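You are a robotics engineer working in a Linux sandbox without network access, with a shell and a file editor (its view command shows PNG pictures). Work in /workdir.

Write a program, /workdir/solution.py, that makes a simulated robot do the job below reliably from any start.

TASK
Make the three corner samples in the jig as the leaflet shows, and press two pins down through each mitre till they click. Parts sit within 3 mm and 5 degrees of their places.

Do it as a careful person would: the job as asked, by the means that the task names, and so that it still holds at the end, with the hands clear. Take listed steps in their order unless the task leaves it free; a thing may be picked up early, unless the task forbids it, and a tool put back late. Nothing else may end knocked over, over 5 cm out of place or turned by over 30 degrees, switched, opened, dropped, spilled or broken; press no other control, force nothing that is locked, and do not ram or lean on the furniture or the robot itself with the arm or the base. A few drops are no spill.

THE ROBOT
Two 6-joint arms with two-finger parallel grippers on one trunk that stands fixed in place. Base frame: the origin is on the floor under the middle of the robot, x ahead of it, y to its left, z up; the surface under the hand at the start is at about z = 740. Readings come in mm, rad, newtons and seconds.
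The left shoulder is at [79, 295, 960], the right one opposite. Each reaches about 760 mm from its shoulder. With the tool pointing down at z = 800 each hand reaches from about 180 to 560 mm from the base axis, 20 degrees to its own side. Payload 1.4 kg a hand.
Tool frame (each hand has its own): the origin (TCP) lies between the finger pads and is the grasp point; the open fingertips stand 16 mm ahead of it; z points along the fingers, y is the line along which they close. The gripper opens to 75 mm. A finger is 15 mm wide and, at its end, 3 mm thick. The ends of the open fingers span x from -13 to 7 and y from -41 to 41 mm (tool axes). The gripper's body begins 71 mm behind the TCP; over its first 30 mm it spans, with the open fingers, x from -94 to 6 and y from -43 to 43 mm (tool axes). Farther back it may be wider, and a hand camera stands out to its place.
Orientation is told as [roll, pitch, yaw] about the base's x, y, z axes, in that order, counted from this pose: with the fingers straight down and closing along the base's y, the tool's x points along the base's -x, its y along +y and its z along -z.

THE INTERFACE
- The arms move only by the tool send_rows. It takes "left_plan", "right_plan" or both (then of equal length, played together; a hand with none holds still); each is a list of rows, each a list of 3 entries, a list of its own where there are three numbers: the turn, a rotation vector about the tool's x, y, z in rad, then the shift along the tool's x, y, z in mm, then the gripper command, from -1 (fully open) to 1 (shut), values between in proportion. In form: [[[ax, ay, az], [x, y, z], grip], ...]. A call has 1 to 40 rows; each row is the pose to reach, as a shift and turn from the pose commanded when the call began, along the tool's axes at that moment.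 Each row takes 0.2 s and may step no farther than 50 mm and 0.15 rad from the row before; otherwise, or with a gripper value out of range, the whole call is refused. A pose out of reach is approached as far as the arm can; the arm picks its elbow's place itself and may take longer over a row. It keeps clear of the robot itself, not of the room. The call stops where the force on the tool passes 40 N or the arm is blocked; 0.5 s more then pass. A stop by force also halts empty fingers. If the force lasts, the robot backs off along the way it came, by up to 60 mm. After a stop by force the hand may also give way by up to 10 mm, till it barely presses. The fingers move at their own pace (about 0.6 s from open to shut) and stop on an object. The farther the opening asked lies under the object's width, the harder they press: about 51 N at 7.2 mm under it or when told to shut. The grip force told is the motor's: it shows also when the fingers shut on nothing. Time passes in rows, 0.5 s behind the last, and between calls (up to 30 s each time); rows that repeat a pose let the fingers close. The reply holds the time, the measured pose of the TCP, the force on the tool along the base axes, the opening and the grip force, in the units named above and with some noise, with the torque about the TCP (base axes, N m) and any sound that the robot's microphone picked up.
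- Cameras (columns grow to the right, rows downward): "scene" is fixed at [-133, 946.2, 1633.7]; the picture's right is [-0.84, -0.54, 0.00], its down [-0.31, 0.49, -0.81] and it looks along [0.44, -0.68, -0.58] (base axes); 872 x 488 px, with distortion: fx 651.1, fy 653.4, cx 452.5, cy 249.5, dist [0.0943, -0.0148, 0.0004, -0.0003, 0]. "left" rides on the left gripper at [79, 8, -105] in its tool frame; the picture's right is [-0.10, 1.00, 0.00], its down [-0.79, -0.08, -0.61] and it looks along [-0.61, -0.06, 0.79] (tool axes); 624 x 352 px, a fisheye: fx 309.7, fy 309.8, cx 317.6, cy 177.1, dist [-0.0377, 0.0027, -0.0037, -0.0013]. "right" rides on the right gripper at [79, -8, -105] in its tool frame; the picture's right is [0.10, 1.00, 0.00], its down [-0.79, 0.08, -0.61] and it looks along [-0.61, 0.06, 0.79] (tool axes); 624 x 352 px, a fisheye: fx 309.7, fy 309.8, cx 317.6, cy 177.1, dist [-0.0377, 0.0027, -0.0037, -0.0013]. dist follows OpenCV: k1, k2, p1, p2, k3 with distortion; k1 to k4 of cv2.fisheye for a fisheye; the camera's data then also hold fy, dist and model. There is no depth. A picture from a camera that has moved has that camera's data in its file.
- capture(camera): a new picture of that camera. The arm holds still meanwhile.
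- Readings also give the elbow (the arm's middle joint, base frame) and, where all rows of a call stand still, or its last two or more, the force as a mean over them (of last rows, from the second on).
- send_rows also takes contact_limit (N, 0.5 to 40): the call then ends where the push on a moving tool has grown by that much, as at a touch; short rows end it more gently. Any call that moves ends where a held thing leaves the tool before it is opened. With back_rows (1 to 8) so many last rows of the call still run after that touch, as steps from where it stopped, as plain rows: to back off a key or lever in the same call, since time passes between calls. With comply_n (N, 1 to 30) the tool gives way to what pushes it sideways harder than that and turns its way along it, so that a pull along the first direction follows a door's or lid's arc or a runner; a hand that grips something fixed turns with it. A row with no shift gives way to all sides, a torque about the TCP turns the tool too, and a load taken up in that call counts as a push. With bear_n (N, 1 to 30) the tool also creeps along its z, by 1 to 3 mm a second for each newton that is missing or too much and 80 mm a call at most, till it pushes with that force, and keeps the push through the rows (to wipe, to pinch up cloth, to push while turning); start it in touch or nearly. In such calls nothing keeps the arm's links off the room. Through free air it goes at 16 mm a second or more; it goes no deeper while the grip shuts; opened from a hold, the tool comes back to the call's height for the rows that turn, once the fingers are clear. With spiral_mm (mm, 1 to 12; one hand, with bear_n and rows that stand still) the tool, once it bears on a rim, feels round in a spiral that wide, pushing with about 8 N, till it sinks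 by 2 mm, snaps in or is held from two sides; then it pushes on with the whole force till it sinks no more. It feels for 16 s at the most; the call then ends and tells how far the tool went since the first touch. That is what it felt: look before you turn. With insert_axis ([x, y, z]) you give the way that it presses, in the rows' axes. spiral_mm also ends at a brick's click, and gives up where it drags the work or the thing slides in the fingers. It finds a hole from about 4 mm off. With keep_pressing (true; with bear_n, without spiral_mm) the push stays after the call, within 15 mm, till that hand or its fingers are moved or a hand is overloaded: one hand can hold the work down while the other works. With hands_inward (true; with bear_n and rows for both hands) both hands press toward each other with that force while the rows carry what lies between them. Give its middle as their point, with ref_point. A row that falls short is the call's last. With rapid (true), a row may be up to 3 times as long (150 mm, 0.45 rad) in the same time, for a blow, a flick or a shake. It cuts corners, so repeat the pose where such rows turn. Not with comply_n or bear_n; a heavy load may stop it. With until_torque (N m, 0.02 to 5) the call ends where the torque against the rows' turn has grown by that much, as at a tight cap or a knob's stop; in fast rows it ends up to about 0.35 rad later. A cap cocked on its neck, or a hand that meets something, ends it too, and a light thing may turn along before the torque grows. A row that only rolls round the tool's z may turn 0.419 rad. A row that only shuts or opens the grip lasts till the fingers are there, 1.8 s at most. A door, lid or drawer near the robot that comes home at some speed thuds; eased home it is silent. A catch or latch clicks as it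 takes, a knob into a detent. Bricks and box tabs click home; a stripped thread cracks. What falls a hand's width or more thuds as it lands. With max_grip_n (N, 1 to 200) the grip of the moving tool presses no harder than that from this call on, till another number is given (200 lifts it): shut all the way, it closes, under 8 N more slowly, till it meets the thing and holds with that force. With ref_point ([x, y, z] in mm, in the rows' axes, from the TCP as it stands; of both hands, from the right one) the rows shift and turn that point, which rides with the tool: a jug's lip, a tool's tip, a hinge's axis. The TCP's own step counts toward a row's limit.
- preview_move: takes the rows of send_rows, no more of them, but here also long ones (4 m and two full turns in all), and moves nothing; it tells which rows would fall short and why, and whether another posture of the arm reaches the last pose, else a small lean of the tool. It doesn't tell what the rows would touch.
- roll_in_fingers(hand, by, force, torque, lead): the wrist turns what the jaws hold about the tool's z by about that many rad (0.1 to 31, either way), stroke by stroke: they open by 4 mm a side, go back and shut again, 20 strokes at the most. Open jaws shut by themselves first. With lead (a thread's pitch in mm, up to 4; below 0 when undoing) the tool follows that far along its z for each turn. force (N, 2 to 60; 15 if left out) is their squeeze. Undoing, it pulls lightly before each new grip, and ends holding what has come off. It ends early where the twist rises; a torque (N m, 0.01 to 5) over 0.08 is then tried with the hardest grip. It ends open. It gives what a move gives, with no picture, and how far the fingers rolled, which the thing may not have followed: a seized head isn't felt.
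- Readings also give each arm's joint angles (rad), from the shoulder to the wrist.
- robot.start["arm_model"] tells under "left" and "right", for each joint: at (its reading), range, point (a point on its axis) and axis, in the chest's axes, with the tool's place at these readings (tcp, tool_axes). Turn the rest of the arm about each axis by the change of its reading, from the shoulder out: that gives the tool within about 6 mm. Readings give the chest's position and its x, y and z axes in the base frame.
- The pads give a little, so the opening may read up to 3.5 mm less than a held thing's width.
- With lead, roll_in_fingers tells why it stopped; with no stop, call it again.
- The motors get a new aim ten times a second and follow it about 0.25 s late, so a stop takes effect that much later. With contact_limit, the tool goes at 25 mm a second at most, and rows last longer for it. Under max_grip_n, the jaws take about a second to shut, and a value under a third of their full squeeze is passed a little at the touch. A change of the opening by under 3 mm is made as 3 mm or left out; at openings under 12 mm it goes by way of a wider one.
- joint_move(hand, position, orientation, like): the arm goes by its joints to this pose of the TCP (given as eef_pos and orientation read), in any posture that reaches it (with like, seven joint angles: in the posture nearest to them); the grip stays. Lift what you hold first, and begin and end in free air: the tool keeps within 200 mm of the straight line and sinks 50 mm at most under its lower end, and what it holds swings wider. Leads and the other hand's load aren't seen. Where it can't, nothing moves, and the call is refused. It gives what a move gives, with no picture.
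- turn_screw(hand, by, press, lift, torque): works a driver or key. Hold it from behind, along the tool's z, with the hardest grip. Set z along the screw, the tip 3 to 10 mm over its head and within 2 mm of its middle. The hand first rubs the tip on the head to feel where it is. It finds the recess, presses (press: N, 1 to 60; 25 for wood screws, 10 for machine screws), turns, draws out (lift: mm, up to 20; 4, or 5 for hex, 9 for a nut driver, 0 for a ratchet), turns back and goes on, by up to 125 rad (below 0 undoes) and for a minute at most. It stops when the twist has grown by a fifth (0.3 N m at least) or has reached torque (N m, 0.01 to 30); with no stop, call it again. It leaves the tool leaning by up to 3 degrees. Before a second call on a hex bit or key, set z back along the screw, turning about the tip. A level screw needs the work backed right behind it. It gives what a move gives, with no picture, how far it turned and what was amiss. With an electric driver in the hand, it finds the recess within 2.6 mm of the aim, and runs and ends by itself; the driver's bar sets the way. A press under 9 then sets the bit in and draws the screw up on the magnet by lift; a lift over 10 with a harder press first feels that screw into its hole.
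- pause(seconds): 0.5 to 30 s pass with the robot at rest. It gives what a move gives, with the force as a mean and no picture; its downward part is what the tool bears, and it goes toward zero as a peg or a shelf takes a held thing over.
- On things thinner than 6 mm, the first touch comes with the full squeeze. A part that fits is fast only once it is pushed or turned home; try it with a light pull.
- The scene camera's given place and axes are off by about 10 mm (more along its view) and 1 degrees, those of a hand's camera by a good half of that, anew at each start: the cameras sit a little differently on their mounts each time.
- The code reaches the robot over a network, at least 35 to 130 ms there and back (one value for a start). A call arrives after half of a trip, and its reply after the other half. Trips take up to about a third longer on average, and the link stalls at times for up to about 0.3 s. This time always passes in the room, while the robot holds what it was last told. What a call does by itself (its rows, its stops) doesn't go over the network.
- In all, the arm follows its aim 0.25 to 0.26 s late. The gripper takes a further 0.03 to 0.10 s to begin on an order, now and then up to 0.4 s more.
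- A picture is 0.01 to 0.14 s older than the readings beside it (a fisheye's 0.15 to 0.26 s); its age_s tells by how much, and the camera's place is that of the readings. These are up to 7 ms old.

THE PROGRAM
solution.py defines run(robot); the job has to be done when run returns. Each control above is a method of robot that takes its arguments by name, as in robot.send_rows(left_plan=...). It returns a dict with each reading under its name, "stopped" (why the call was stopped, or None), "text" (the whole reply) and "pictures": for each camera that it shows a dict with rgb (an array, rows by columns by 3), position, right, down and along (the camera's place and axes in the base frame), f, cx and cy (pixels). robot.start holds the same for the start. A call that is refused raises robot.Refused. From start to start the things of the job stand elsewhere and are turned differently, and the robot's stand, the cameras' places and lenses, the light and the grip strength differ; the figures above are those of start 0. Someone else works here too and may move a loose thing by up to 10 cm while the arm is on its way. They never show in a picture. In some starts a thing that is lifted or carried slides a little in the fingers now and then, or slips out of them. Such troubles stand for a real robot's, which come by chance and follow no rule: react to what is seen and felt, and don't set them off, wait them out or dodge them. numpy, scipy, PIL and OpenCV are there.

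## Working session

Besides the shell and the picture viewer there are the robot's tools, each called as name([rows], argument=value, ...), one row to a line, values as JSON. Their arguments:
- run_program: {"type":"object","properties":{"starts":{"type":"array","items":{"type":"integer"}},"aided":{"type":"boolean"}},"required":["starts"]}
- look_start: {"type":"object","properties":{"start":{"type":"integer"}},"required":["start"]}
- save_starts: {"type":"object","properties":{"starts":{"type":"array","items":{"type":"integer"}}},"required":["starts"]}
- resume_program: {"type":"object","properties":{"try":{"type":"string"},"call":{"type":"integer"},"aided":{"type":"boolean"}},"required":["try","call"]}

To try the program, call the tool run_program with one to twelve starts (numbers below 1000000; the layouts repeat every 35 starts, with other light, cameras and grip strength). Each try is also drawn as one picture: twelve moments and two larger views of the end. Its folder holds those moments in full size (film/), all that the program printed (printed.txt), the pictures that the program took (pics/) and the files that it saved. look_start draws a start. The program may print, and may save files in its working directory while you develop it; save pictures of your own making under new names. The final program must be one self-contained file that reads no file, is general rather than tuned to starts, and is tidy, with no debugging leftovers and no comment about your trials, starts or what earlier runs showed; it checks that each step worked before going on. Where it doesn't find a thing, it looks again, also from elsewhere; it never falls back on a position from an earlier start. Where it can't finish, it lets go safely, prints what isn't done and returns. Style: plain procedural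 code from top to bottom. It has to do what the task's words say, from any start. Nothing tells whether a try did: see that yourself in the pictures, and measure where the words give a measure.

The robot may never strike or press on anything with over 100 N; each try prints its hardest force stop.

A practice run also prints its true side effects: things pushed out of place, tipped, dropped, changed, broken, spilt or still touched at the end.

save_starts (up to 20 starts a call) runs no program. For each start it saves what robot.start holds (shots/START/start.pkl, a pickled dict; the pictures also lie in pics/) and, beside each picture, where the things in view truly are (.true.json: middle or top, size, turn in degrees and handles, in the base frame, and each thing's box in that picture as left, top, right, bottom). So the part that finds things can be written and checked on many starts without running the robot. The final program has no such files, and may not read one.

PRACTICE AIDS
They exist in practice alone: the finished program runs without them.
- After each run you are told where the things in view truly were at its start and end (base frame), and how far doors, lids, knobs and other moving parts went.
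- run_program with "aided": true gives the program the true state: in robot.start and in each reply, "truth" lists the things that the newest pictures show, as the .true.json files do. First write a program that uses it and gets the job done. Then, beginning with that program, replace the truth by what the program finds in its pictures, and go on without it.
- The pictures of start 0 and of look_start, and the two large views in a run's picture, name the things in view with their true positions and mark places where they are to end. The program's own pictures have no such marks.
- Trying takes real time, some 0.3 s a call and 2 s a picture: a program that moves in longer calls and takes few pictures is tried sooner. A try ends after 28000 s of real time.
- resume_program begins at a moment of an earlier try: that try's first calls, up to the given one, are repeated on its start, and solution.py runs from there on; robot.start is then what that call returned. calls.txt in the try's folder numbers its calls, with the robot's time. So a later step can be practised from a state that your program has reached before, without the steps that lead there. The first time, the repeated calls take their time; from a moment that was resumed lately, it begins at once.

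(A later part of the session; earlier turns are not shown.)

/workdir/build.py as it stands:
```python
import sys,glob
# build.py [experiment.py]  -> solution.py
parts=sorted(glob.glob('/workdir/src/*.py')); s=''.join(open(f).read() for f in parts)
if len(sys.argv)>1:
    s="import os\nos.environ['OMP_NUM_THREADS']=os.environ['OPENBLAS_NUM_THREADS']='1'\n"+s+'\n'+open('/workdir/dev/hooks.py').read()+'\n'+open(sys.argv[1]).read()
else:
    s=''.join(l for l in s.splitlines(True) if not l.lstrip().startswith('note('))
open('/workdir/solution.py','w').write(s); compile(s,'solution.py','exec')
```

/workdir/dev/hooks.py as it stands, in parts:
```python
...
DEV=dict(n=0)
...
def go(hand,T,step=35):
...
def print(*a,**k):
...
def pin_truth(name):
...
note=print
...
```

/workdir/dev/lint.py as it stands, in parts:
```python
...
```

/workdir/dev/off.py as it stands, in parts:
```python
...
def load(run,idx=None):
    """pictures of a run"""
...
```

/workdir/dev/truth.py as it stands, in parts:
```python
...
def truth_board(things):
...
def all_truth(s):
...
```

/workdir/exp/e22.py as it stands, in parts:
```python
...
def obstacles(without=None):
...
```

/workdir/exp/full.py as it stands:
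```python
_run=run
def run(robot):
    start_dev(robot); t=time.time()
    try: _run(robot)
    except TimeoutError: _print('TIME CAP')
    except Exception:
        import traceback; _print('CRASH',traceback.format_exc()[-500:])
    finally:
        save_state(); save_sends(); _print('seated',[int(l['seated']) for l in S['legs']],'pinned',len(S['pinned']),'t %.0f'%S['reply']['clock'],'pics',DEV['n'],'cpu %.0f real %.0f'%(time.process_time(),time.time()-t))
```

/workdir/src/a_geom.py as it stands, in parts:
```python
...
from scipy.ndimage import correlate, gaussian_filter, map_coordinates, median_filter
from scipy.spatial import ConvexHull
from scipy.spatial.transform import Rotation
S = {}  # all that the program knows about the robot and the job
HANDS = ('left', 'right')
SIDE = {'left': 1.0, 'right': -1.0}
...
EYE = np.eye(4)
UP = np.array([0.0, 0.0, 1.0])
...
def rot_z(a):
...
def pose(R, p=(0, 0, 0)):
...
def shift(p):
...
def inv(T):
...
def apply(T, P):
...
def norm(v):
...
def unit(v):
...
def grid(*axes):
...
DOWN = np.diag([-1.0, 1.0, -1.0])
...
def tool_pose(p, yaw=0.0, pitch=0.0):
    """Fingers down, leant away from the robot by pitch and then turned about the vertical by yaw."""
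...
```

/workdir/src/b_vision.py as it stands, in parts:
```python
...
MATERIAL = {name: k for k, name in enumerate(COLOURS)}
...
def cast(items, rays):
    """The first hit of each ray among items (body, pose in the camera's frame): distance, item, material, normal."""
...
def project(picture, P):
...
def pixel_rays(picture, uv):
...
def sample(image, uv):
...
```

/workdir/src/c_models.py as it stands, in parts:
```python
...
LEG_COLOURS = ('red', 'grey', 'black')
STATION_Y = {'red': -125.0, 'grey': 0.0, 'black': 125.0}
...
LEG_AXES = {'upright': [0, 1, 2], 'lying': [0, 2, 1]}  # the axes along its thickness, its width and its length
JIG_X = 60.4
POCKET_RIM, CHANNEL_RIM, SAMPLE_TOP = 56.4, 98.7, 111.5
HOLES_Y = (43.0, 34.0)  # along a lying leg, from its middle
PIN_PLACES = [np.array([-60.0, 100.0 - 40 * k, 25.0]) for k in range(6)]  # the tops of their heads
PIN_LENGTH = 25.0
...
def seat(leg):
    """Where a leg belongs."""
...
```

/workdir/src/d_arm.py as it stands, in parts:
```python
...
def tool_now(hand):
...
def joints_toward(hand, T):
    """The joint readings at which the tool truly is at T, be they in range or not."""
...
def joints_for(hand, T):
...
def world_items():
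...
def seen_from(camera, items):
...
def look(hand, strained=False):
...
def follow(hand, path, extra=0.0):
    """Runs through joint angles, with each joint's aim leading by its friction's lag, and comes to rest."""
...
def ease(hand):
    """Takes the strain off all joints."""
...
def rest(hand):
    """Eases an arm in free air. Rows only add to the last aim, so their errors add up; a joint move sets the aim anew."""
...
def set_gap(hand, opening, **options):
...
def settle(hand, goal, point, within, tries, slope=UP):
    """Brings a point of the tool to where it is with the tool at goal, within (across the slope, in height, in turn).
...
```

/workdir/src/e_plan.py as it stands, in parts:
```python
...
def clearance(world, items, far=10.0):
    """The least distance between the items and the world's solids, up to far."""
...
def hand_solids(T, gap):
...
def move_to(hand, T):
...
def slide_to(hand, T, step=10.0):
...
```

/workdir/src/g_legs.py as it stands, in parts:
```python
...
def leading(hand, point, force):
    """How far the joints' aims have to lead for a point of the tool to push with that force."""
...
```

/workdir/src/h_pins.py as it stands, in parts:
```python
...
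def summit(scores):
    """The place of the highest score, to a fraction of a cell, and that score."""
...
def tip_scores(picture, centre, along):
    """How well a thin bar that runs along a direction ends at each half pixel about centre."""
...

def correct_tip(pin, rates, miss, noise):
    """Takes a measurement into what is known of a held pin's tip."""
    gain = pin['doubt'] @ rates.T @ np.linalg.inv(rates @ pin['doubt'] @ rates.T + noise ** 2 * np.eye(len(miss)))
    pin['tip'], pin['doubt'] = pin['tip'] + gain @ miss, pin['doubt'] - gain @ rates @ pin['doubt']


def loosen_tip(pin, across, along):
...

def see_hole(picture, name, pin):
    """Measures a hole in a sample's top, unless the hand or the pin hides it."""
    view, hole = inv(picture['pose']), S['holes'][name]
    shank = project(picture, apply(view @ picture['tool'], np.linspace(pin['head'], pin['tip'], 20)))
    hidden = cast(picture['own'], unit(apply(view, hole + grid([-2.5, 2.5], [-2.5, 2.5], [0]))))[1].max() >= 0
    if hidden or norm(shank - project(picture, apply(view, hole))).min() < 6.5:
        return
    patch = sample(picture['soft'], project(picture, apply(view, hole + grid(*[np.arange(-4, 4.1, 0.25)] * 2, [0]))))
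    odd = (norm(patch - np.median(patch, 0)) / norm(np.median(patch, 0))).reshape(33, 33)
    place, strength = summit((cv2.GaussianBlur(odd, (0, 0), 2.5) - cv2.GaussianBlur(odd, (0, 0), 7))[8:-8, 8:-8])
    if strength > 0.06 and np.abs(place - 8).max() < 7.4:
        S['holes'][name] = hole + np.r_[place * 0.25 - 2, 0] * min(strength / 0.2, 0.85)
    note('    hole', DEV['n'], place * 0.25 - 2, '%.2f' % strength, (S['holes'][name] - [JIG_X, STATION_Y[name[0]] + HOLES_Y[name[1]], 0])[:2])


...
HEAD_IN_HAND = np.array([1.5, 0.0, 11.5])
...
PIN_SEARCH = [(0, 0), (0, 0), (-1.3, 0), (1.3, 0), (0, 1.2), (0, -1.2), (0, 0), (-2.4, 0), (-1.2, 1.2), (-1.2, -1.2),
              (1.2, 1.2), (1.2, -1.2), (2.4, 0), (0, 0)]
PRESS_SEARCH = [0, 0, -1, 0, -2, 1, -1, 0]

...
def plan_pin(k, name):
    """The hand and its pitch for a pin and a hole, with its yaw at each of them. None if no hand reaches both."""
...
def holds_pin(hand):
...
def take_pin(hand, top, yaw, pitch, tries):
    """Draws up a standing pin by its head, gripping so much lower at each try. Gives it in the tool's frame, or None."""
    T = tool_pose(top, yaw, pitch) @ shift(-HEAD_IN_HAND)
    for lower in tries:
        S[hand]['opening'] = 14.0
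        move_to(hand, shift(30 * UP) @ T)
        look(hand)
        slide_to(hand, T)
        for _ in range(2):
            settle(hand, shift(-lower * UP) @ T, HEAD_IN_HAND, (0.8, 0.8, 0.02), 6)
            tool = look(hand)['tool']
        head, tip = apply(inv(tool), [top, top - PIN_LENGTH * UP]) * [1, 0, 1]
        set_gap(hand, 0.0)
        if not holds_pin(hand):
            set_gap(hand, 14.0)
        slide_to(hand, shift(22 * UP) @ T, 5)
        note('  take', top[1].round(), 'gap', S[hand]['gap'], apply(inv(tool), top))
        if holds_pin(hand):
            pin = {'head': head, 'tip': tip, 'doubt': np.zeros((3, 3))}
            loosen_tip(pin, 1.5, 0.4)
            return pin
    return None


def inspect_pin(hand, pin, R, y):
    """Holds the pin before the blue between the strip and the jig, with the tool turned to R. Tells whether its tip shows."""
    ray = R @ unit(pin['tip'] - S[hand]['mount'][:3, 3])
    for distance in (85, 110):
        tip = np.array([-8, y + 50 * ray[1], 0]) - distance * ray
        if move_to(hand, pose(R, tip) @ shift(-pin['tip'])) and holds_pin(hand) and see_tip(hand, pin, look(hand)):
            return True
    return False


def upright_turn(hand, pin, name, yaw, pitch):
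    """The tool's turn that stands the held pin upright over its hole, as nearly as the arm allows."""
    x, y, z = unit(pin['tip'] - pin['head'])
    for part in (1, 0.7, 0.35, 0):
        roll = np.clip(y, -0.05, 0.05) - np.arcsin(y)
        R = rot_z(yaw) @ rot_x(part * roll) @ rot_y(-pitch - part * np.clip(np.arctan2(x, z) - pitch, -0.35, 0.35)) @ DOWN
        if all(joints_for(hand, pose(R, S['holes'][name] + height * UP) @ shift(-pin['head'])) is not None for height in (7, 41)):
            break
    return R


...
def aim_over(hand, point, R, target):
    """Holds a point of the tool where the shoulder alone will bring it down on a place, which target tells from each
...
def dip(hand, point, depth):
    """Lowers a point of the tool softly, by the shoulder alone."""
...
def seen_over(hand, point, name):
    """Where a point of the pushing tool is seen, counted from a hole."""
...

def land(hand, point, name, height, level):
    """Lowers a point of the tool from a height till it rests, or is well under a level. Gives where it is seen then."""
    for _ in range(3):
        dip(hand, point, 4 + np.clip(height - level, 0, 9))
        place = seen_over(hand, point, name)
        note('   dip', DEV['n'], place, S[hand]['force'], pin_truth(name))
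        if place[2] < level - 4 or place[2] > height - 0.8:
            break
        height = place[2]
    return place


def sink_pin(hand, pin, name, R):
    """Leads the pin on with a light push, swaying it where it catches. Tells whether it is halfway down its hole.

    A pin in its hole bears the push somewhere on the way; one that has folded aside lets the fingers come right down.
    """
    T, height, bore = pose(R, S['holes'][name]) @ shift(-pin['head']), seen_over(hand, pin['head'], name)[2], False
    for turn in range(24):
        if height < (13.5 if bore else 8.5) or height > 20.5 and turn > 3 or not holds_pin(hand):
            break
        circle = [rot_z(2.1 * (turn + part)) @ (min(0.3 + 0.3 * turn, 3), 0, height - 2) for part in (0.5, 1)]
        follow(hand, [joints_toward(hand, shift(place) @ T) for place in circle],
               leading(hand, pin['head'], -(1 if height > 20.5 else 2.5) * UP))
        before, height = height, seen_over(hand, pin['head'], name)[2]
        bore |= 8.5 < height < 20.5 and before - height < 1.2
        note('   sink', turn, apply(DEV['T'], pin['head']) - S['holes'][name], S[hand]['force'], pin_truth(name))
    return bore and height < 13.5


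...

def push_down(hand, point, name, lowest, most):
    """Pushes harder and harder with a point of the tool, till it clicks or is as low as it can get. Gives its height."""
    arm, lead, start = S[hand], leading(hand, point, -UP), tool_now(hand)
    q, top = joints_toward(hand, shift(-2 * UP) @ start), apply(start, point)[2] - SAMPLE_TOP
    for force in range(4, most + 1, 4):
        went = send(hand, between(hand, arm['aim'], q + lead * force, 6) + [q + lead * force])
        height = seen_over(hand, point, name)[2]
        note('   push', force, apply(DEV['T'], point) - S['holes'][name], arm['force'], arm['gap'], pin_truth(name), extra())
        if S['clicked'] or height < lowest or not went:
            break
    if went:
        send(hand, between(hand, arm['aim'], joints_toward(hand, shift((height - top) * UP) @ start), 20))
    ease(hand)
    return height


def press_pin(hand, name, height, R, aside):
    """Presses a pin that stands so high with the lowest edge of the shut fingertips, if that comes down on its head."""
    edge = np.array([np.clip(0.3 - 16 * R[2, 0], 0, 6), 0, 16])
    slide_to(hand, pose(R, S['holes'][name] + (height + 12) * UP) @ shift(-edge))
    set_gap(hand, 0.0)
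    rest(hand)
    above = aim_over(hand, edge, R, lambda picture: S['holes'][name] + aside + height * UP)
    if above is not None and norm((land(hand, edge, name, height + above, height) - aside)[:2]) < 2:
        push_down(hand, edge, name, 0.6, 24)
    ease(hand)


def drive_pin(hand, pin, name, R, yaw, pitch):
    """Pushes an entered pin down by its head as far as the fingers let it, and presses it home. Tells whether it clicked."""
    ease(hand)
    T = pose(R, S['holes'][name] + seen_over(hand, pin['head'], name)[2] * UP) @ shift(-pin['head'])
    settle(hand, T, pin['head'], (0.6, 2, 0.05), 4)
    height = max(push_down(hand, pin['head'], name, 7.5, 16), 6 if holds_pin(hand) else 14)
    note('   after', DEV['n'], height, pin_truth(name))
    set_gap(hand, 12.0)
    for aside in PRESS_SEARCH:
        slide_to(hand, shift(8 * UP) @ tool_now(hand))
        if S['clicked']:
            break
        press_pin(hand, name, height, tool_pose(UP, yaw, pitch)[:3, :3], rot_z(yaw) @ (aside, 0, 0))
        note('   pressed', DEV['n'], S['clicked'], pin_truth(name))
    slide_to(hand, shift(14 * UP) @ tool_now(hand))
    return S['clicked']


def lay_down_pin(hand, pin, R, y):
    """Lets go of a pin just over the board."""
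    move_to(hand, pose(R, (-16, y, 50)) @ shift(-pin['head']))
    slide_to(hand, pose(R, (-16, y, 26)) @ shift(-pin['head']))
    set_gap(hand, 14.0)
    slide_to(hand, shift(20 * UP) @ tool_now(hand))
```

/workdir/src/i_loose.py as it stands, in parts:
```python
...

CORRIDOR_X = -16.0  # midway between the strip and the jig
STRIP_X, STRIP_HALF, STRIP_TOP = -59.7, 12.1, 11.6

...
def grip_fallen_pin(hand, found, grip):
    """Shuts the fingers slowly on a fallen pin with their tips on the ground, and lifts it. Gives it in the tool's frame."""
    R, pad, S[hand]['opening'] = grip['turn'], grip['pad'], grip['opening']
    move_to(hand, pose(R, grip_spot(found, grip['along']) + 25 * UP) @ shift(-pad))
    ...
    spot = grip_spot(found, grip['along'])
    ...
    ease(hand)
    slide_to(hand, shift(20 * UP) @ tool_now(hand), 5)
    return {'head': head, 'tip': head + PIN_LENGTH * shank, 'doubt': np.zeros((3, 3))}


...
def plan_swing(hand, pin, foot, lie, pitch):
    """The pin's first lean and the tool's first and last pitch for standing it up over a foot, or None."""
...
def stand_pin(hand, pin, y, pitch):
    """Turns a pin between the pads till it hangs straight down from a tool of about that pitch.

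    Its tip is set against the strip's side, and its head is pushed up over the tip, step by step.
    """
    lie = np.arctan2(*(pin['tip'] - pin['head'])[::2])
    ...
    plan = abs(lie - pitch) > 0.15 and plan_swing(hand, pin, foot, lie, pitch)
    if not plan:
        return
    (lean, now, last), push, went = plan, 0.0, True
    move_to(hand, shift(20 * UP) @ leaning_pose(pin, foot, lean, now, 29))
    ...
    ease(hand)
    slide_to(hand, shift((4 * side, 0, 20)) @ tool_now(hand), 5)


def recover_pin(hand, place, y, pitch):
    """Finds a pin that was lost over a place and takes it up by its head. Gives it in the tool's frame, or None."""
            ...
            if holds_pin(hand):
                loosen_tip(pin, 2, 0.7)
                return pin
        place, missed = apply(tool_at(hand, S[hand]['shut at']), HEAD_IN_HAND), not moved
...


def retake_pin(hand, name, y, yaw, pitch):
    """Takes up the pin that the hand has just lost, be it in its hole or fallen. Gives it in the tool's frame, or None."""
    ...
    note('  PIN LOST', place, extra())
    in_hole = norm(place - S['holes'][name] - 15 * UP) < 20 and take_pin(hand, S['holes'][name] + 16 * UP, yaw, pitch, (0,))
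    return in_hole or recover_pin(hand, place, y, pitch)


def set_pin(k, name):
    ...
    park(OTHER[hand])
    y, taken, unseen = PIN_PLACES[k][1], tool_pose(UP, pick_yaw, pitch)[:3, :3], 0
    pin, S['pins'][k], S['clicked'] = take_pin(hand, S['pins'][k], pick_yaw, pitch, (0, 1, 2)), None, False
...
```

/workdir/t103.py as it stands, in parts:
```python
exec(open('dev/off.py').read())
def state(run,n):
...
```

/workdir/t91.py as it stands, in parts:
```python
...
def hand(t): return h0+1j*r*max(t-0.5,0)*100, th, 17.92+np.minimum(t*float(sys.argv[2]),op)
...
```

```bash
cd /workdir; cat > tmp/ed.py <<'E'
import sys,re; sys.path.insert(0,'dev'); from sub import sub
def cut(f,a,b,new):
    s=open(f).read(); i=s.index(a); j=s.index(b,i) if b else len(s); open(f,'w').write(s[:i]+new+s[j:])
H='src/h_pins.py'; I='src/i_loose.py'
sub('src/a_geom.py',"from scipy.spatial import ConvexHull","from scipy.optimize import least_squares\nfrom scipy.spatial import ConvexHull")
cut(H,'def correct_tip','def see_hole','''def take_clue(pin, end, normals, point):
    """Takes in that an end of a held pin lies on planes through a point. The longer a normal, the surer its plane."""
    def misfit(ends):
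        return np.r_[pin['clues'] @ np.r_[ends, -1], 10 * (norm(ends[3:] - ends[:3]) - PIN_LENGTH)]

    pin['clues'] = np.vstack([pin['clues'], np.c_[normals * (end == 'head'), normals * (end == 'tip'), normals @ point]])
    pin['head'], pin['tip'] = least_squares(misfit, np.r_[pin['head'], pin['tip']]).x.reshape(2, 3)


def doubt_pin(pin, along, head, tip):
    """From now on a held pin's place is known only this well: along it, and across it at its head and at its tip."""
    shank, pin['clues'] = unit(pin['tip'] - pin['head']), np.zeros((0, 7))
    axes = np.array([shank, np.cross(shank, (0, 1, 0)), (0, 1, 0)])
    take_clue(pin, 'head', axes / [[along], [head], [0.05]], pin['head'])
    take_clue(pin, 'tip', axes[1:] / tip, pin['tip'])
    pin['shifted'] = along > 1


def across_sight(hand, point):
    """Two directions square to the camera's line of sight to a point of the tool, the first one along the pads."""
    ray = unit(point - S[hand]['mount'][:3, 3])
    down = unit(np.cross((0, 1, 0), ray))
    return np.array([down, np.cross(ray, down)])


def see_head(hand, pin, picture):
    """Measures the held pin's head, where it ends the sliver of the board's blue that shows between the fingers."""
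    def blue_at(points):
        return sample(picture['soft'], project(picture, apply(view, points))) @ (-1, 0, 1)

    view = inv(S[hand]['mount'])
    slit = pin['head'] + np.arange(-12, 7.1, 0.25)[:, None] * across_sight(hand, pin['head'])[0]
    blue = blue_at(slit[:, None] + grid([0], np.arange(-1, 1.1, 0.25), [0])).mean(1)
    blue /= max(np.median(blue_at(grid([-2, 0, 2, 4], [-6, -4, 4, 6], [28.0, 32.0]))), 10)
    behind = cast(seen_from(picture['pose'], world_items()), unit(apply(view, slit)))[2] == MATERIAL['blue']
    drop = np.convolve(blue, np.sign(np.arange(-6, 7)) / 6, 'same') * (np.convolve(behind, np.ones(17), 'same') == 17)
    note('    head', DEV['n'], drop.argmax() / 4 - 12, '%.2f' % drop.max())
    if drop.max() > 0.15:
        rim = slit[drop.argmax()]
        down = across_sight(hand, rim)[:1]
        take_clue(pin, 'head', down / 0.25, rim + 2 * down[0] * norm(np.cross(down[0], unit(pin['tip'] - pin['head']))))


def see_tip(hand, pin, picture):
    """Measures the held pin's tip against the blue of the board. Tells whether it was seen."""
    view, shank = inv(S[hand]['mount']), unit(pin['tip'] - pin['head'])
    end = apply(view, pin['tip'] - shank)  # the very point is too thin to show
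    centre = project(picture, end)
    along = unit(centre - project(picture, apply(view, pin['head'])))
    place, score = summit(tip_scores(picture, centre, along))
    note('    tip', DEV['n'], place / 2 - [14, 9], '%.0f' % score)
    if score > 16:
        pixel = centre + (place / 2 - [14, 9]) @ [along, [along[1], -along[0]]]
        tip = apply(inv(view), pixel_rays(picture, pixel[None])[0] * norm(end)) + shank
        take_clue(pin, 'tip', across_sight(hand, tip) / 0.2, tip)
    return score > 16


''')
sub(H,"PRESS_SEARCH = [0, 0, -1, 0, -2, 1, -1, 0]","PRESS_SEARCH = [-1.2, -2.2, -0.2, -1.2, -3.2, 0.8, -1.7, -0.7, -2.7, 1.8]\nINSPECT_X = -118.0  # in front of the strip, where the pin mirrors the table and not the board")
sub(H,"""            pin = {'head': head, 'tip': tip, 'doubt': np.zeros((3, 3))}
            loosen_tip(pin, 1.5, 0.4)
""","""            pin = {'head': head, 'tip': tip}
            doubt_pin(pin, 0.4, 0.8, 1.4)
""")
cut(H,'def inspect_pin','def upright_turn','''def inspect_pin(hand, pin, y, yaw):
    """Holds the pin before the board's blue and measures both its ends. Tells whether its tip showed."""
    middle = (pin['head'] + pin['tip']) / 2
    for pitch, aside in ((0.15, 30), (0.3, 70), (0, 0), (0.05, 100), (0.45, 100)):
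        R = tool_pose(UP, yaw, pitch)[:3, :3]
        place = (INSPECT_X, y + aside * SIDE[hand], 0) - 60 * R @ unit(middle - S[hand]['mount'][:3, 3])
        if holds_pin(hand) and move_to(hand, pose(R, place) @ shift(-middle)):
            picture = look(hand)
            see_head(hand, pin, picture)
            if holds_pin(hand) and see_tip(hand, pin, picture):
                return True
    return False


def head_room(pin, R):
    """How high the held pin's head stays over the fingertips, with the tool turned to R."""
    return ((pin['head'] - grid([-5.9, 6.5], [0], [16.5])) @ R[2]).max()


''')
cut(H,'def sink_pin','def push_down','''def lift_pin(hand, pin, on_top):
    """Lifts the held pin off a sample. The deeper it has been led, the more it may have shifted in the fingers;
    if it has rested on the sample's top, that tells how far its tip stands out."""
    tool = look(hand, True)['tool']
    depth = SAMPLE_TOP - apply(tool, pin['tip'])[2]
    doubt_pin(pin, *np.minimum(np.array([0.3, 0.7, 1.5]) + abs(depth) * np.array([0.5, 0.3, 1.5]), (4, 2.5, 12)))
    if on_top or abs(depth) < 1.3:
        take_clue(pin, 'tip', tool[2:3, :3] / 0.35, pin['tip'] + depth * tool[2, :3])
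        pin['shifted'] = False
    ease(hand)
    slide_to(hand, shift((max(depth, 0) + 10) * UP) @ tool_now(hand), 3)


def feel_tip(hand, pin, name, R):
    """Sets the held pin's tip softly on the flat of a sample's top, beside the holes."""
    spot, height = np.array([JIG_X, STATION_Y[name[0]] + 24, SAMPLE_TOP + 2]), np.inf
    move_to(hand, pose(R, spot + 16 * UP) @ shift(-pin['tip']))
    aim_over(hand, pin['tip'], R, lambda picture: spot)
    for _ in range(8):
        dip(hand, pin['tip'], 4.5)
        before, height = height, seen_over(hand, pin['tip'], name)[2]
        note('   feel', DEV['n'], apply(DEV['T'], pin['tip']) - spot + 2 * UP, held_truth(pin))
        if height < -7 or before - height < 0.8 and height < 4:
            break
    lift_pin(hand, pin, True)


def sink_pin(hand, pin, name, R):
    """Leads the pin on with a light push, swaying it ever wider where it catches. Tells whether it went halfway down."""
    T, height = pose(R, S['holes'][name]) @ shift(-pin['head']), seen_over(hand, pin['head'], name)[2]
    halfway = max(13.5, head_room(pin, R) + 2)
    for turn in range(24):
        if height < halfway or height > 20.5 and turn > 3 or not holds_pin(hand):
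            break
        circle = [rot_z(2.1 * (turn + part)) @ (min(0.3 + 0.4 * turn, 6.5), 0, height - 2) for part in (0.5, 1)]
        follow(hand, [joints_toward(hand, shift(place) @ T) for place in circle],
               leading(hand, pin['head'], -(1 if height > 20.5 else 2.5) * UP))
        height = seen_over(hand, pin['head'], name)[2]
        note('   sink', turn, apply(DEV['T'], pin['head']) - S['holes'][name], S[hand]['force'], pin_truth(name))
    return height < halfway


def pin_is_guided(hand, pin, name, R):
    """Urges the held pin to both sides. One in its hole holds the hand there; one that has folded aside lets it go."""
    ease(hand)
    T, places = pose(R, S['holes'][name] + seen_over(hand, pin['head'], name)[2] * UP) @ shift(-pin['head']), []
    for aside in (5, -5):
        follow(hand, [joints_toward(hand, shift(0.5 * UP) @ T @ shift((0, aside, 0)))] * 2)
        places.append(seen_over(hand, pin['head'], name))
    note('   guided %.1f' % norm((places[0] - places[1])[:2]), places[1], pin_truth(name))
    settle(hand, T, pin['head'], (0.6, 2, 0.05), 4)
    return norm((places[0] - places[1])[:2]) < 5.5


def enter_hole(hand, pin, name, R, aside):
    """Brings the held pin halfway down its hole. Tells whether it got there; if not, it is lifted out again."""
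    def target(picture):
        see_hole(picture, name, pin)
        return S['holes'][name] + aside if holds_pin(hand) else None

    move_to(hand, pose(R, S['holes'][name] + 16 * UP) @ shift(-pin['tip']))
    height = aim_over(hand, pin['tip'], R, target)
    if height is None:
        slide_to(hand, shift(10 * UP) @ tool_now(hand), 3)
        return False
    note('   held', held_truth(pin))
    if land(hand, pin['tip'], name, height)[2] < -1.3 and sink_pin(hand, pin, name, R) and pin_is_guided(hand, pin, name, R):
        return True
    lift_pin(hand, pin, False)
    return False


''')
cut(H,'def land','def lift_pin','''def land(hand, point, name, height):
    """Lowers a point of the tool from a height over a hole till it rests or is well in. Gives where it is seen then."""
    for _ in range(3):
        dip(hand, point, 4 + np.clip(height, 0, 9))
        place = seen_over(hand, point, name)
        note('   dip', DEV['n'], place, S[hand]['force'], pin_truth(name))
        if place[2] < -4 or place[2] > height - 0.8:
            break
        height = place[2]
    return place


''')
cut(H,'def press_pin',None,'''def press_pin(hand, name, height, R, aside):
    """Presses a pin that stands so high with the lowest edge of the shut fingertips, if that comes down over its head."""
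    edge = np.array([np.clip(0.3 - 16 * R[2, 0], 0, 6), 0, 16])
    slide_to(hand, pose(R, S['holes'][name] + (height + 12) * UP) @ shift(-edge))
    set_gap(hand, 0.0)
    rest(hand)
    above = aim_over(hand, edge, R, lambda picture: S['holes'][name] + aside + height * UP)
    for _ in range(3 if above is not None else 0):
        dip(hand, edge, above + 2.5)
        place = seen_over(hand, edge, name)
        note('   dip', DEV['n'], place, S[hand]['force'], pin_truth(name))
        before, above = above, place[2] - height
        if above < 1 or before - above < 0.6:
            if norm((place - aside)[:2]) < 2.7:
                push_down(hand, edge, name, 0.6, 24)
            break
    ease(hand)


def drive_pin(hand, pin, name, R, yaw, pitch):
    """Pushes an entered pin down by its head as far as the fingers let it, and presses it home. Tells whether it clicked."""
    least = head_room(pin, R)
    height = max(push_down(hand, pin['head'], name, least + 0.8, 16), least if holds_pin(hand) else 14) + 1
    note('   after', DEV['n'], height, pin_truth(name))
    set_gap(hand, 12.0)
    for aside in PRESS_SEARCH:
        slide_to(hand, shift(8 * UP) @ tool_now(hand))
        if S['clicked']:
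            break
        press_pin(hand, name, height, tool_pose(UP, yaw, pitch)[:3, :3], rot_z(yaw) @ (aside, 0, 0))
        note('   pressed', DEV['n'], S['clicked'], pin_truth(name))
    slide_to(hand, shift(14 * UP) @ tool_now(hand))
    return S['clicked']


def lay_down_pin(hand, pin, y, yaw, pitch):
    """Lets go of a pin just over the board."""
    note('  LAY DOWN', pin['head'], pin['tip'])
    R = tool_pose(UP, yaw, pitch)[:3, :3]
    T = pose(R, (CORRIDOR_X, y, max((R @ (pin['head'] - pin['tip']))[2], head_room(pin, R)) + 1)) @ shift(-pin['head'])
    move_to(hand, shift(25 * UP) @ T)
    slide_to(hand, T)
    set_gap(hand, 14.0)
    slide_to(hand, shift(20 * UP) @ tool_now(hand))
''')
sub(I,"CORRIDOR_X = -16.0  # midway between the strip and the jig\n","")
sub(H,"INSPECT_X = -118.0","CORRIDOR_X = -16.0  # midway between the strip and the jig\nINSPECT_X = -118.0")
sub(I,"return {'head': head, 'tip': head + PIN_LENGTH * shank, 'doubt': np.zeros((3, 3))}","return {'head': head, 'tip': head + PIN_LENGTH * shank}")
sub(I,"                loosen_tip(pin, 2, 0.7)\n","                doubt_pin(pin, 1.5, 1.5, 4)\n")
sub(I,"""    in_hole = norm(place - S['holes'][name] - 15 * UP) < 20 and take_pin(hand, S['holes'][name] + 16 * UP, yaw, pitch, (0,))
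    return in_hole or recover_pin(hand, place, y, pitch)
""","""    pin = norm(place - S['holes'][name] - 15 * UP) < 20 and take_pin(hand, S['holes'][name] + 16 * UP, yaw, pitch, (0,))
    if pin:
        doubt_pin(pin, 1.5, 2, 3)
    return pin or recover_pin(hand, place, y, pitch)


def ready_pin(hand, pin, name, y, pick_yaw, yaw, pitch):
    \"\"\"Measures the held pin; if it has shifted in the fingers, it is stood up as needed and its tip is felt.
    Gives the tool's turn for setting it in its hole, or None if it is held too badly for that.\"\"\"
    for attempt in range(5):
        seen = inspect_pin(hand, pin, y, pick_yaw)
        if not holds_pin(hand) or pin['shifted'] and not seen:
            return None
        R = upright_turn(hand, pin, name, yaw, pitch)
        lean = np.arccos(min((R @ unit(pin['head'] - pin['tip']))[2], 1))
        note('   ready', seen, pin['shifted'], pin['head'], pin['tip'], 'lean %.2f room %.1f' % (lean, head_room(pin, R)), held_truth(pin))
        if lean > 0.17 and attempt < 3 and stand_pin(hand, pin, y, pitch):
            doubt_pin(pin, 1.5, 1.5, 4)
        elif lean > 0.35 or head_room(pin, R) > 12:
            return None
        elif pin['shifted']:
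            feel_tip(hand, pin, name, R)
        else:
            return R
    return None
""")
sub(I,"""    Its tip is set against the strip's side, and its head is pushed up over the tip, step by step.
""","""    Its tip is set against the strip's side, and its head is pushed up over the tip, step by step. Tells whether it did.
""")
sub(I,"    if not plan:\n        return\n","    if not plan:\n        return False\n")
sub(I,"    slide_to(hand, shift((4 * side, 0, 20)) @ tool_now(hand), 5)\n","    slide_to(hand, shift((4 * side, 0, 20)) @ tool_now(hand), 5)\n    return True\n")
cut(I,"    y, taken, unseen =",None,'''    y = PIN_PLACES[k][1]
    pin, S['pins'][k], S['clicked'] = take_pin(hand, S['pins'][k], pick_yaw, pitch, (0, 1, 2)), None, False
    for aside in PIN_SEARCH:
        pin = pin if pin and holds_pin(hand) else retake_pin(hand, name, y, yaw, pitch)
        if not pin:
            return False
        R = ready_pin(hand, pin, name, y, pick_yaw, yaw, pitch)
        if R is None and holds_pin(hand):
            lay_down_pin(hand, pin, y, pick_yaw, pitch)
        if R is not None and enter_hole(hand, pin, name, R, rot_z(yaw) @ (*aside, 0)) and drive_pin(hand, pin, name, R, yaw, pitch):
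            return True
    if holds_pin(hand):
        lay_down_pin(hand, pin, y, pick_yaw, pitch)
    return False
''')
open('dev/hooks.py','a').write('''def held_truth(pin):
    if not DEV.get('aided'): return ''
    tool=DEV['T']; at=apply(tool,(pin['head']+pin['tip'])/2); ts=[(apply(DEV['B'],t['centre']),t) for t in DEV['truth'] or [] if t['name']=='corner pin']
    ts=[x for x in ts if norm(x[0]-at)<15]
    if not ts: return '|'
    c,t=min(ts,key=lambda x:norm(x[0]-at)); return '| err %s t%d est t%.0f'%((at-c).round(1),t['tilt'],np.degrees(np.arccos(-(tool[:3,:3]@unit(pin['tip']-pin['head']))[2])))
''')
open('dev/off.py','a').write("\ndef held_truth(*a): return ''\n")
E
python tmp/ed.py; cat t61.py | head -30; cat t103.py | head -20
```

```text
exec(open("t58.py").read().split("if __name__")[0])
for s in map(int,sys.argv[1:]):
    th=all_truth(s); S.update(seeking=False,jig=EYE,pins=list(PIN_PLACES),board=truth_board(th))
    S['legs']=[{'kind':k,'colour':c,'body':S['leg body'][k,c]} for k in LEG_AXES for c in LEG_COLOURS]
    for l in S['legs']: l['pose']=seat(l)
    for h in HANDS: S[h]={'seen':[],'holds':None,'stand':S['board']}
    S['holes']={(c,k):np.array([JIG_X,STATION_Y[c]+y,SAMPLE_TOP]) for k,y in enumerate(HOLES_Y) for c in LEG_COLOURS}
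    fl=sorted(S['holes'],key=lambda n:-S['holes'][n][1]); t=time.time()
    print(s,S['board'][:2,3],[p and '%s %.1f %.1f %.1f'%(p[0][0],*p[1:]) for p in [plan_pin(fl.index(n),n) for n in S['holes']]],'%.0fs'%(time.time()-t))
exec(open('dev/off.py').read())
def state(run,n):
    p=load(run,[n])[0]; d=p['d']; S.update(seeking=False)
    S['legs']=[{'kind':k,'colour':c,'body':S['leg body'][k,c],'pose':T,'seated':False} for k,c,T in d['legs']]
    for h in HANDS: S[h]={'seen':[],'holds':None,'stand':S['board']}
    return p
def show(m):
    if not m: return None
    T=tools_at(m['from'],m['grasp']); G=tools_at(m['to'],m['grasp'])
    return '%s n%d c%.1f w%.0f skew%.1f from %s %s to %s %s %s'%(m['hand'],m['moves'],m['cost'],m['width'],m['from']['cost'],T[:3,3].round(),T[:3,2],G[:3,3].round(),G[:3,2],'seat%.1f'%m['to']['cost'] if 'seat' in m['to'] else 'rest')
if __name__=='__main__':
    state('038_start206',25); leg=S['legs'][0]; print(leg['pose']); R=leg['pose'][:3,:3]; print((R@R.T-np.eye(3))*1e3)
    m=plan_move(leg); print(show(m)); print(m['to']['pose'])
```

```bash
cd /workdir; cat > t124.py <<'E'
exec(open("t58.py").read().split("if __name__")[0])
for s in (15,19,23,25,28,32,2,24,0,9,3,29,12,14):
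    th=all_truth(s); S.update(seeking=False,jig=EYE,pins=list(PIN_PLACES),board=truth_board(th))
    if S['board'][0,3]>555: S['board'][0,3]-=25
    S['legs']=[{'kind':k,'colour':c,'body':S['leg body'][k,c]} for k in LEG_AXES for c in LEG_COLOURS]
    for l in S['legs']: l['pose']=seat(l)
    for h in HANDS: S[h]={'seen':[],'holds':None,'stand':S['board']}
    S['holes']={(c,k):np.array([JIG_X,STATION_Y[c]+y,SAMPLE_TOP]) for k,y in enumerate(HOLES_Y) for c in LEG_COLOURS}
    fl=sorted(S['holes'],key=lambda n:-S['holes'][n][1]); out=''; world=obstacles()
    for n in list(S['holes'])[:3]:
        k=fl.index(n); hand,p0,yaw,_=plan_pin(k,n); y=PIN_PLACES[k][1]; sh=np.array([np.sin(p0),0,np.cos(p0)]); middle=HEAD_IN_HAND+12.5*sh; out+=' | %s %.1f '%(hand[0],p0)
        for pitch, aside in ((0.15, 30), (0.3, 70), (0, 0), (0.05, 100), (0.45, 100)):
            R = tool_pose(UP, yaw, pitch)[:3, :3]; T=pose(R,(INSPECT_X, y + aside * SIDE[hand], 0) - 60 * R @ unit(middle - (79,0,-105)))@shift(-middle)
            out+='x' if joints_for(hand,T) is None else 'c' if clearance(world,hand_solids(T,3))<3 else '+'
        out+=' '
        for d in (-0.6,0.4,0.8):
            pin={'head':HEAD_IN_HAND,'tip':HEAD_IN_HAND+25*np.array([np.sin(p0+d),0,np.cos(p0+d)])}
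            out+='+' if plan_swing(hand,pin,np.array([STRIP_X+np.sign(d)*12.7,y,2.]),p0+d,p0) else 'x'
    print(s,S['board'][:2,3].round(),out)
E
python t124.py
cat > t125.py <<'E'
exec(open('/workdir/dev/off.py').read())
for run in ('045_start383','045_start352','045_start366'):
    ps=[int(f[-7:-4]) for f in sorted(glob.glob(f'/workdir/runs/{run}/c[0-9]*.pkl')) if isinstance(pickle.load(open(f,'rb'))['tag'],dict)]
    for p in load(run,ps):
        t=p['tag']
        if t['x']!=-118 or t['dp']!=-0.25: continue
        S['left']={'mount':p['d']['mount']}; pin={'head':t['head'],'tip':t['tip']}; t0=time.time(); doubt_pin(pin,.4,.8,1.4)
        L=[]; note=lambda *a: L.extend(a[2:]); see_head('left',pin,p); see_tip('left',pin,p); print(run[-3:],*L,pin['head']-t['head'],pin['tip']-t['tip'],'%.1fs'%(time.time()-t0))
E
python t125.py
```

```text
383 -1.25 0.48 [-0.48  0.77] 36 [-0.05  0.   -0.03] [-0.29 -0.44  0.04] 0.1s
383 -1.25 0.25 [-0.54 -0.99] 66 [-0.2  -0.   -0.03] [-0.31  0.5   0.01] 0.1s
383 -1.5 0.46 [-0.56  0.29] 40 [-0.61  0.   -0.04] [-0.55 -0.19 -0.08] 0.1s
352 -1.5 2.66 [-1.61 -0.23] 55 [-0.11 -0.   -0.07] [-0.98  0.16  0.09] 0.1s
352 -3.0 0.78 [-3.73  0.04] 68 [-1.72 -0.   -0.22] [-2.57  0.07  0.01] 0.1s
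366 -1.25 0.85 [ 3.2  -0.45] 49 [-0.3  0.   0.2] [ 2.12  0.3  -0.97] 0.1s
366 -0.5 0.65 [-0.18  1.96] 53 [ 0.08  0.   -0.02] [-0.11 -0.86  0.11] 0.1s
366 -1.0 0.81 [0.3  0.15] 69 [-0.15 -0.    0.03] [ 0.18 -0.07 -0.15] 0.1sTraceback (most recent call last):
  File "/workdir/t124.py", line 9, in <module>
    fl=sorted(S['holes'],key=lambda n:-S['holes'][n][1]); out=''; world=obstacles()
                                                                        ~~~~~~~~~^^
  File "src", line 864, in obstacles
KeyError: 'leaflet'
```

```bash
cd /workdir; sed -i "s/S.update(seeking=False,/S.update(leaflet=shift((215,0,0)),failed=[],seeking=False,/" t124.py; python t124.py
```

```text
15 [380. -32.]  | r 0.1 cc+cc +++ | l 0.3 cc+cc +++ | l 0.1 cc+cc +++
19 [380. -82.]  | r 0.1 cc+cc +++ | r 0.2 cc+cc +++ | l 0.2 cc+cc +++
23 [ 380. -132.]  | r 0.1 cc+cc +++ | r 0.1 cc+cc +++ | l 0.2 cc+cc +++
25 [380.  18.]  | r 0.2 cc+cc +++ | l 0.2 cc+cc +++ | l 0.1 cc+cc +++
28 [380.  18.]  | r 0.2 cc+cc +++ | l 0.2 cc+cc +++ | l 0.1 cc+cc +++
32 [380.  18.]  | r 0.2 cc+cc +++ | l 0.2 cc+cc +++ | l 0.1 cc+cc +++
2 [430. -82.]  | r 0.2 +c++c +++ | r 0.3 +c++c +++ | l 0.3 +c++c +++
24 [430. -32.]  | r 0.2 +c++c +++ | l 0.4 +c++c +++ | l 0.2 +c++c +++
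0 [480.  68.]  | r 0.5 +++++ +++ | l 0.4 +++++ +++ | l 0.3 +++++ +++
9 [480. -82.]  | r 0.3 ++++c +++ | r 0.5 +++++ +++ | l 0.4 +++++ +++
3 [ 530. -132.]  | r 0.4 +++++ +++ | r 0.6 +++++ +++ | l 0.6 +++++ +++
29 [530.  68.]  | r 0.7 +++++ +++ | l 0.5 +++++ +++ | l 0.4 +++++ +++
12 [555. -32.]  | r 0.6 +++++ +++ | l 0.7 +++++ +++ | l 0.6 +++++ +++
14 [555.  68.]  | r 0.7 +++++ +++ | l 0.6 +++++ +++ | l 0.5 +++++ +++
```

```bash
cd /workdir; grep -n "^def obstacles" -A26 src/e_plan.py; grep -n "^def clearance" -A12 src/e_plan.py;  grep -n "^def route" -A32 src/e_plan.py; sed -i "s/out+='x' if joints_for(hand,T) is None else 'c' if clearance(world,hand_solids(T,3))<3 else '+'/out+=' x' if joints_for(hand,T) is None else ' %d'%clearance(world,hand_solids(T,3),30)/; s/for s in (15,19,23,25,28,32,2,24,0,9,3,29,12,14)/for s in (15,23,25,2,9)/" t124.py; python t124.py
```

```text
15:def obstacles(without=None):
16-    """All that stands in the room, in one set of solids."""
17-    items = [(S['board body'], EYE), (S['jig body'], S['jig']), (S['room body'], EYE), (S['leaflet body'], S['leaflet']),
18-             (S['shelf body'], inv(S['board']))]
19-    items += [(leg['body'], leg['pose']) for leg in S['legs'] if leg['pose'] is not None and leg is not without]
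20-    items += [(S['pin body'], shift(top)) for top in S['pins'] if top is not None]
21-    return solids_of(items + [(S['unseen body'], EYE)] * S['seeking'])
22-
23-
24-def clearance(world, items, far=10.0):
25-    """The least distance between the items and the world's solids, up to far."""
26-    least = far
27-    for body, T in items:
28-        points = apply(T, body['frame'])
29-        low, high = points.min(0) - far, points.max(0) + far
30-        near = ((world['high'] > low) & (world['low'] < high)).all(1)
31-        if near.any():
32-            others = world['frame'][world['frame'][:, 2] > low[2]]
33-            others = others[((others > low) & (others < high)).all(1)]
34-            least = min(least, depths(world['planes'][near], points).min(),
35-                        depths(body['planes'], apply(inv(T), others)).min(initial=far))
36-    return least
37-
38-
39-def hand_solids(T, gap):
40-    return hand_items(T, gap)[:2] + [(S['housing body'], T)]
41-
24:def clearance(world, items, far=10.0):
25-    """The least distance between the items and the world's solids, up to far."""
26-    least = far
27-    for body, T in items:
28-        points = apply(T, body['frame'])
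29-        low, high = points.min(0) - far, points.max(0) + far
30-        near = ((world['high'] > low) & (world['low'] < high)).all(1)
31-        if near.any():
32-            others = world['frame'][world['frame'][:, 2] > low[2]]
33-            others = others[((others > low) & (others < high)).all(1)]
34-            least = min(least, depths(world['planes'][near], points).min(),
35-                        depths(body['planes'], apply(inv(T), others)).min(initial=far))
36-    return least
59:def route(hand, goal):
60-    """Joint angles from here to the goal, low but clear of all that is known."""
61-    arm, world = S[hand], obstacles()
62-
63-    def room(q):
64-        T = tool_at(hand, q)
65-        held = [(arm['holds']['body'], T @ arm['grasp'])] if arm['holds'] else []
66-        return min(clearance(world, hand_solids(T, arm['gap']) + held, 30), arm_clearance(world, hand, q))
67-
68-    ends = [(forward(hand, q)[:3, 3], room(q)) for q in (arm['q'], goal)]
69-    best = -np.inf, None
70-    for rise, fall in sorted(grid(*[[0, 40, 90, 160]] * 2).tolist(), key=sum):
71-        corners = [arm['q'], raised(hand, arm['q'], rise), raised(hand, goal, fall), goal]
72-        path = [q for a, b in zip(corners, corners[1:]) for q in between(hand, a, b, 22, 0.12)]
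73-        spare = np.inf
74-        for q in path:
75-            place = forward(hand, q)[:3, 3]
76-            spare = min(spare, room(q) - min([28] + [0.7 * free - 1 + 0.12 * norm(place - end) for end, free in ends]))
77-            if spare < min(best[0], 0):
78-                break
79-        if spare > best[0]:
80-            best = spare, path
81-        if spare >= 0:
82-            break
83-    return best[1]
84-
85-
86-# ---------------------------------------------------------------- choosing grasps
87-
88-PAD = np.array([0.5, 0.0, 11.0])  # the point of the pads that is set on a leg
89-BACK_OFF = shift((0, 0, -45))
90-MOVE_COST = 3.0
91-
15 [380. -32.]  | r 0.1  -14 -38 7 0 -66 +++ | l 0.3  -13 -38 7 0 -60 +++ | l 0.1  -14 -38 7 0 -66 +++
23 [ 380. -132.]  | r 0.1  -14 -38 7 0 -66 +++ | r 0.1  -14 -38 7 0 -66 +++ | l 0.2  -13 -38 7 0 -60 +++
25 [380.  18.]  | r 0.2  -13 -38 7 0 -65 +++ | l 0.2  -13 -38 7 0 -65 +++ | l 0.1  -14 -38 7 0 -66 +++
2 [430. -82.]  | r 0.2  3 -18 24 19 -39 +++ | r 0.3  6 -13 30 23 -34 +++ | l 0.3  10 -10 30 20 -30 +++
9 [480. -82.]  | r 0.3  30 23 30 30 2 +++ | r 0.5  30 24 30 30 7 +++ | l 0.4  30 30 30 30 9 +++
```

```bash
cd /workdir; cat > tmp/ed.py <<'E'
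import sys,re; sys.path.insert(0,'dev'); from sub import sub
H='src/h_pins.py'
sub(H,"""    middle = (pin['head'] + pin['tip']) / 2
    for pitch, aside in ((0.15, 30), (0.3, 70), (0, 0), (0.05, 100), (0.45, 100)):
        R = tool_pose(UP, yaw, pitch)[:3, :3]
        place = (INSPECT_X, y + aside * SIDE[hand], 0) - 60 * R @ unit(middle - S[hand]['mount'][:3, 3])
        if holds_pin(hand) and move_to(hand, pose(R, place) @ shift(-middle)):
""","""    middle, world = (pin['head'] + pin['tip']) / 2, obstacles()
    for pitch, aside in ((0.15, 30), (0, 0), (-0.12, 60), (0.3, 70), (-0.25, 20)):
        R = tool_pose(UP, yaw, pitch)[:3, :3]
        ray = R @ unit(middle - S[hand]['mount'][:3, 3])
        T = pose(R, (INSPECT_X, y + aside * SIDE[hand], 0) - 60 * ray) @ shift(-middle)
        if holds_pin(hand) and clearance(world, hand_solids(T, 3), 14) == 14 and move_to(hand, T):
""")
E
python tmp/ed.py; sed -i "s/for pitch, aside in .*/for pitch, aside in ((0.15, 30), (0, 0), (-0.12, 60), (0.3, 70), (-0.25, 20)):/; s/for s in (15,23,25,2,9)/for s in (15,23,2,12)/" t124.py; python t124.py; (cat exp/full.py; echo "DEV['cap']=2300") > exp/e25.py; python build.py exp/e25.py; python dev/lint.py | tail
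```

```text
15 [380. -32.]  | r 0.1  -14 7 20 -38 30 +++ | l 0.3  -13 7 19 -38 30 +++ | l 0.1  -14 7 20 -38 30 +++
23 [ 380. -132.]  | r 0.1  -14 7 20 -38 30 +++ | r 0.1  -14 7 20 -38 30 +++ | l 0.2  -13 7 20 -38 30 +++
2 [430. -82.]  | r 0.2  3 24 30 -18 30 +++ | r 0.3  6 30 30 -13 30 +++ | l 0.3  10 30 30 -10 30 +++
12 [555. -32.]  | r 0.6  30 30 30 30 x +++ | l 0.7  30 30 30 30 x +++ | l 0.6  30 30 30 30 x +++
```

```bash
cd /workdir; grep -n "land(\|\['doubt'\]\|loosen_tip\|correct_tip\|inspect_pin(\|lay_down_pin(\|stand_pin(" src/*.py | cut -c1-150; python -c "
import ast;ast.parse(open('solution.py').read())"; cp -r src src_bak43
```

```text
src/h_pins.py:168:def inspect_pin(hand, pin, y, yaw):
src/h_pins.py:236:def land(hand, point, name, height):
src/h_pins.py:314:    if land(hand, pin['tip'], name, height)[2] < -1.3 and sink_pin(hand, pin, name, R) and pin_is_guided(hand, pin, name, R):
src/h_pins.py:371:def lay_down_pin(hand, pin, y, yaw, pitch):
src/i_loose.py:257:def stand_pin(hand, pin, y, pitch):
src/i_loose.py:314:            stand_pin(hand, pin, y, pitch)
src/i_loose.py:336:        seen = inspect_pin(hand, pin, y, pick_yaw)
src/i_loose.py:342:        if lean > 0.17 and attempt < 3 and stand_pin(hand, pin, y, pitch):
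src/i_loose.py:369:            lay_down_pin(hand, pin, y, pick_yaw, pitch)
src/i_loose.py:373:        lay_down_pin(hand, pin, y, pick_yaw, pitch)
```

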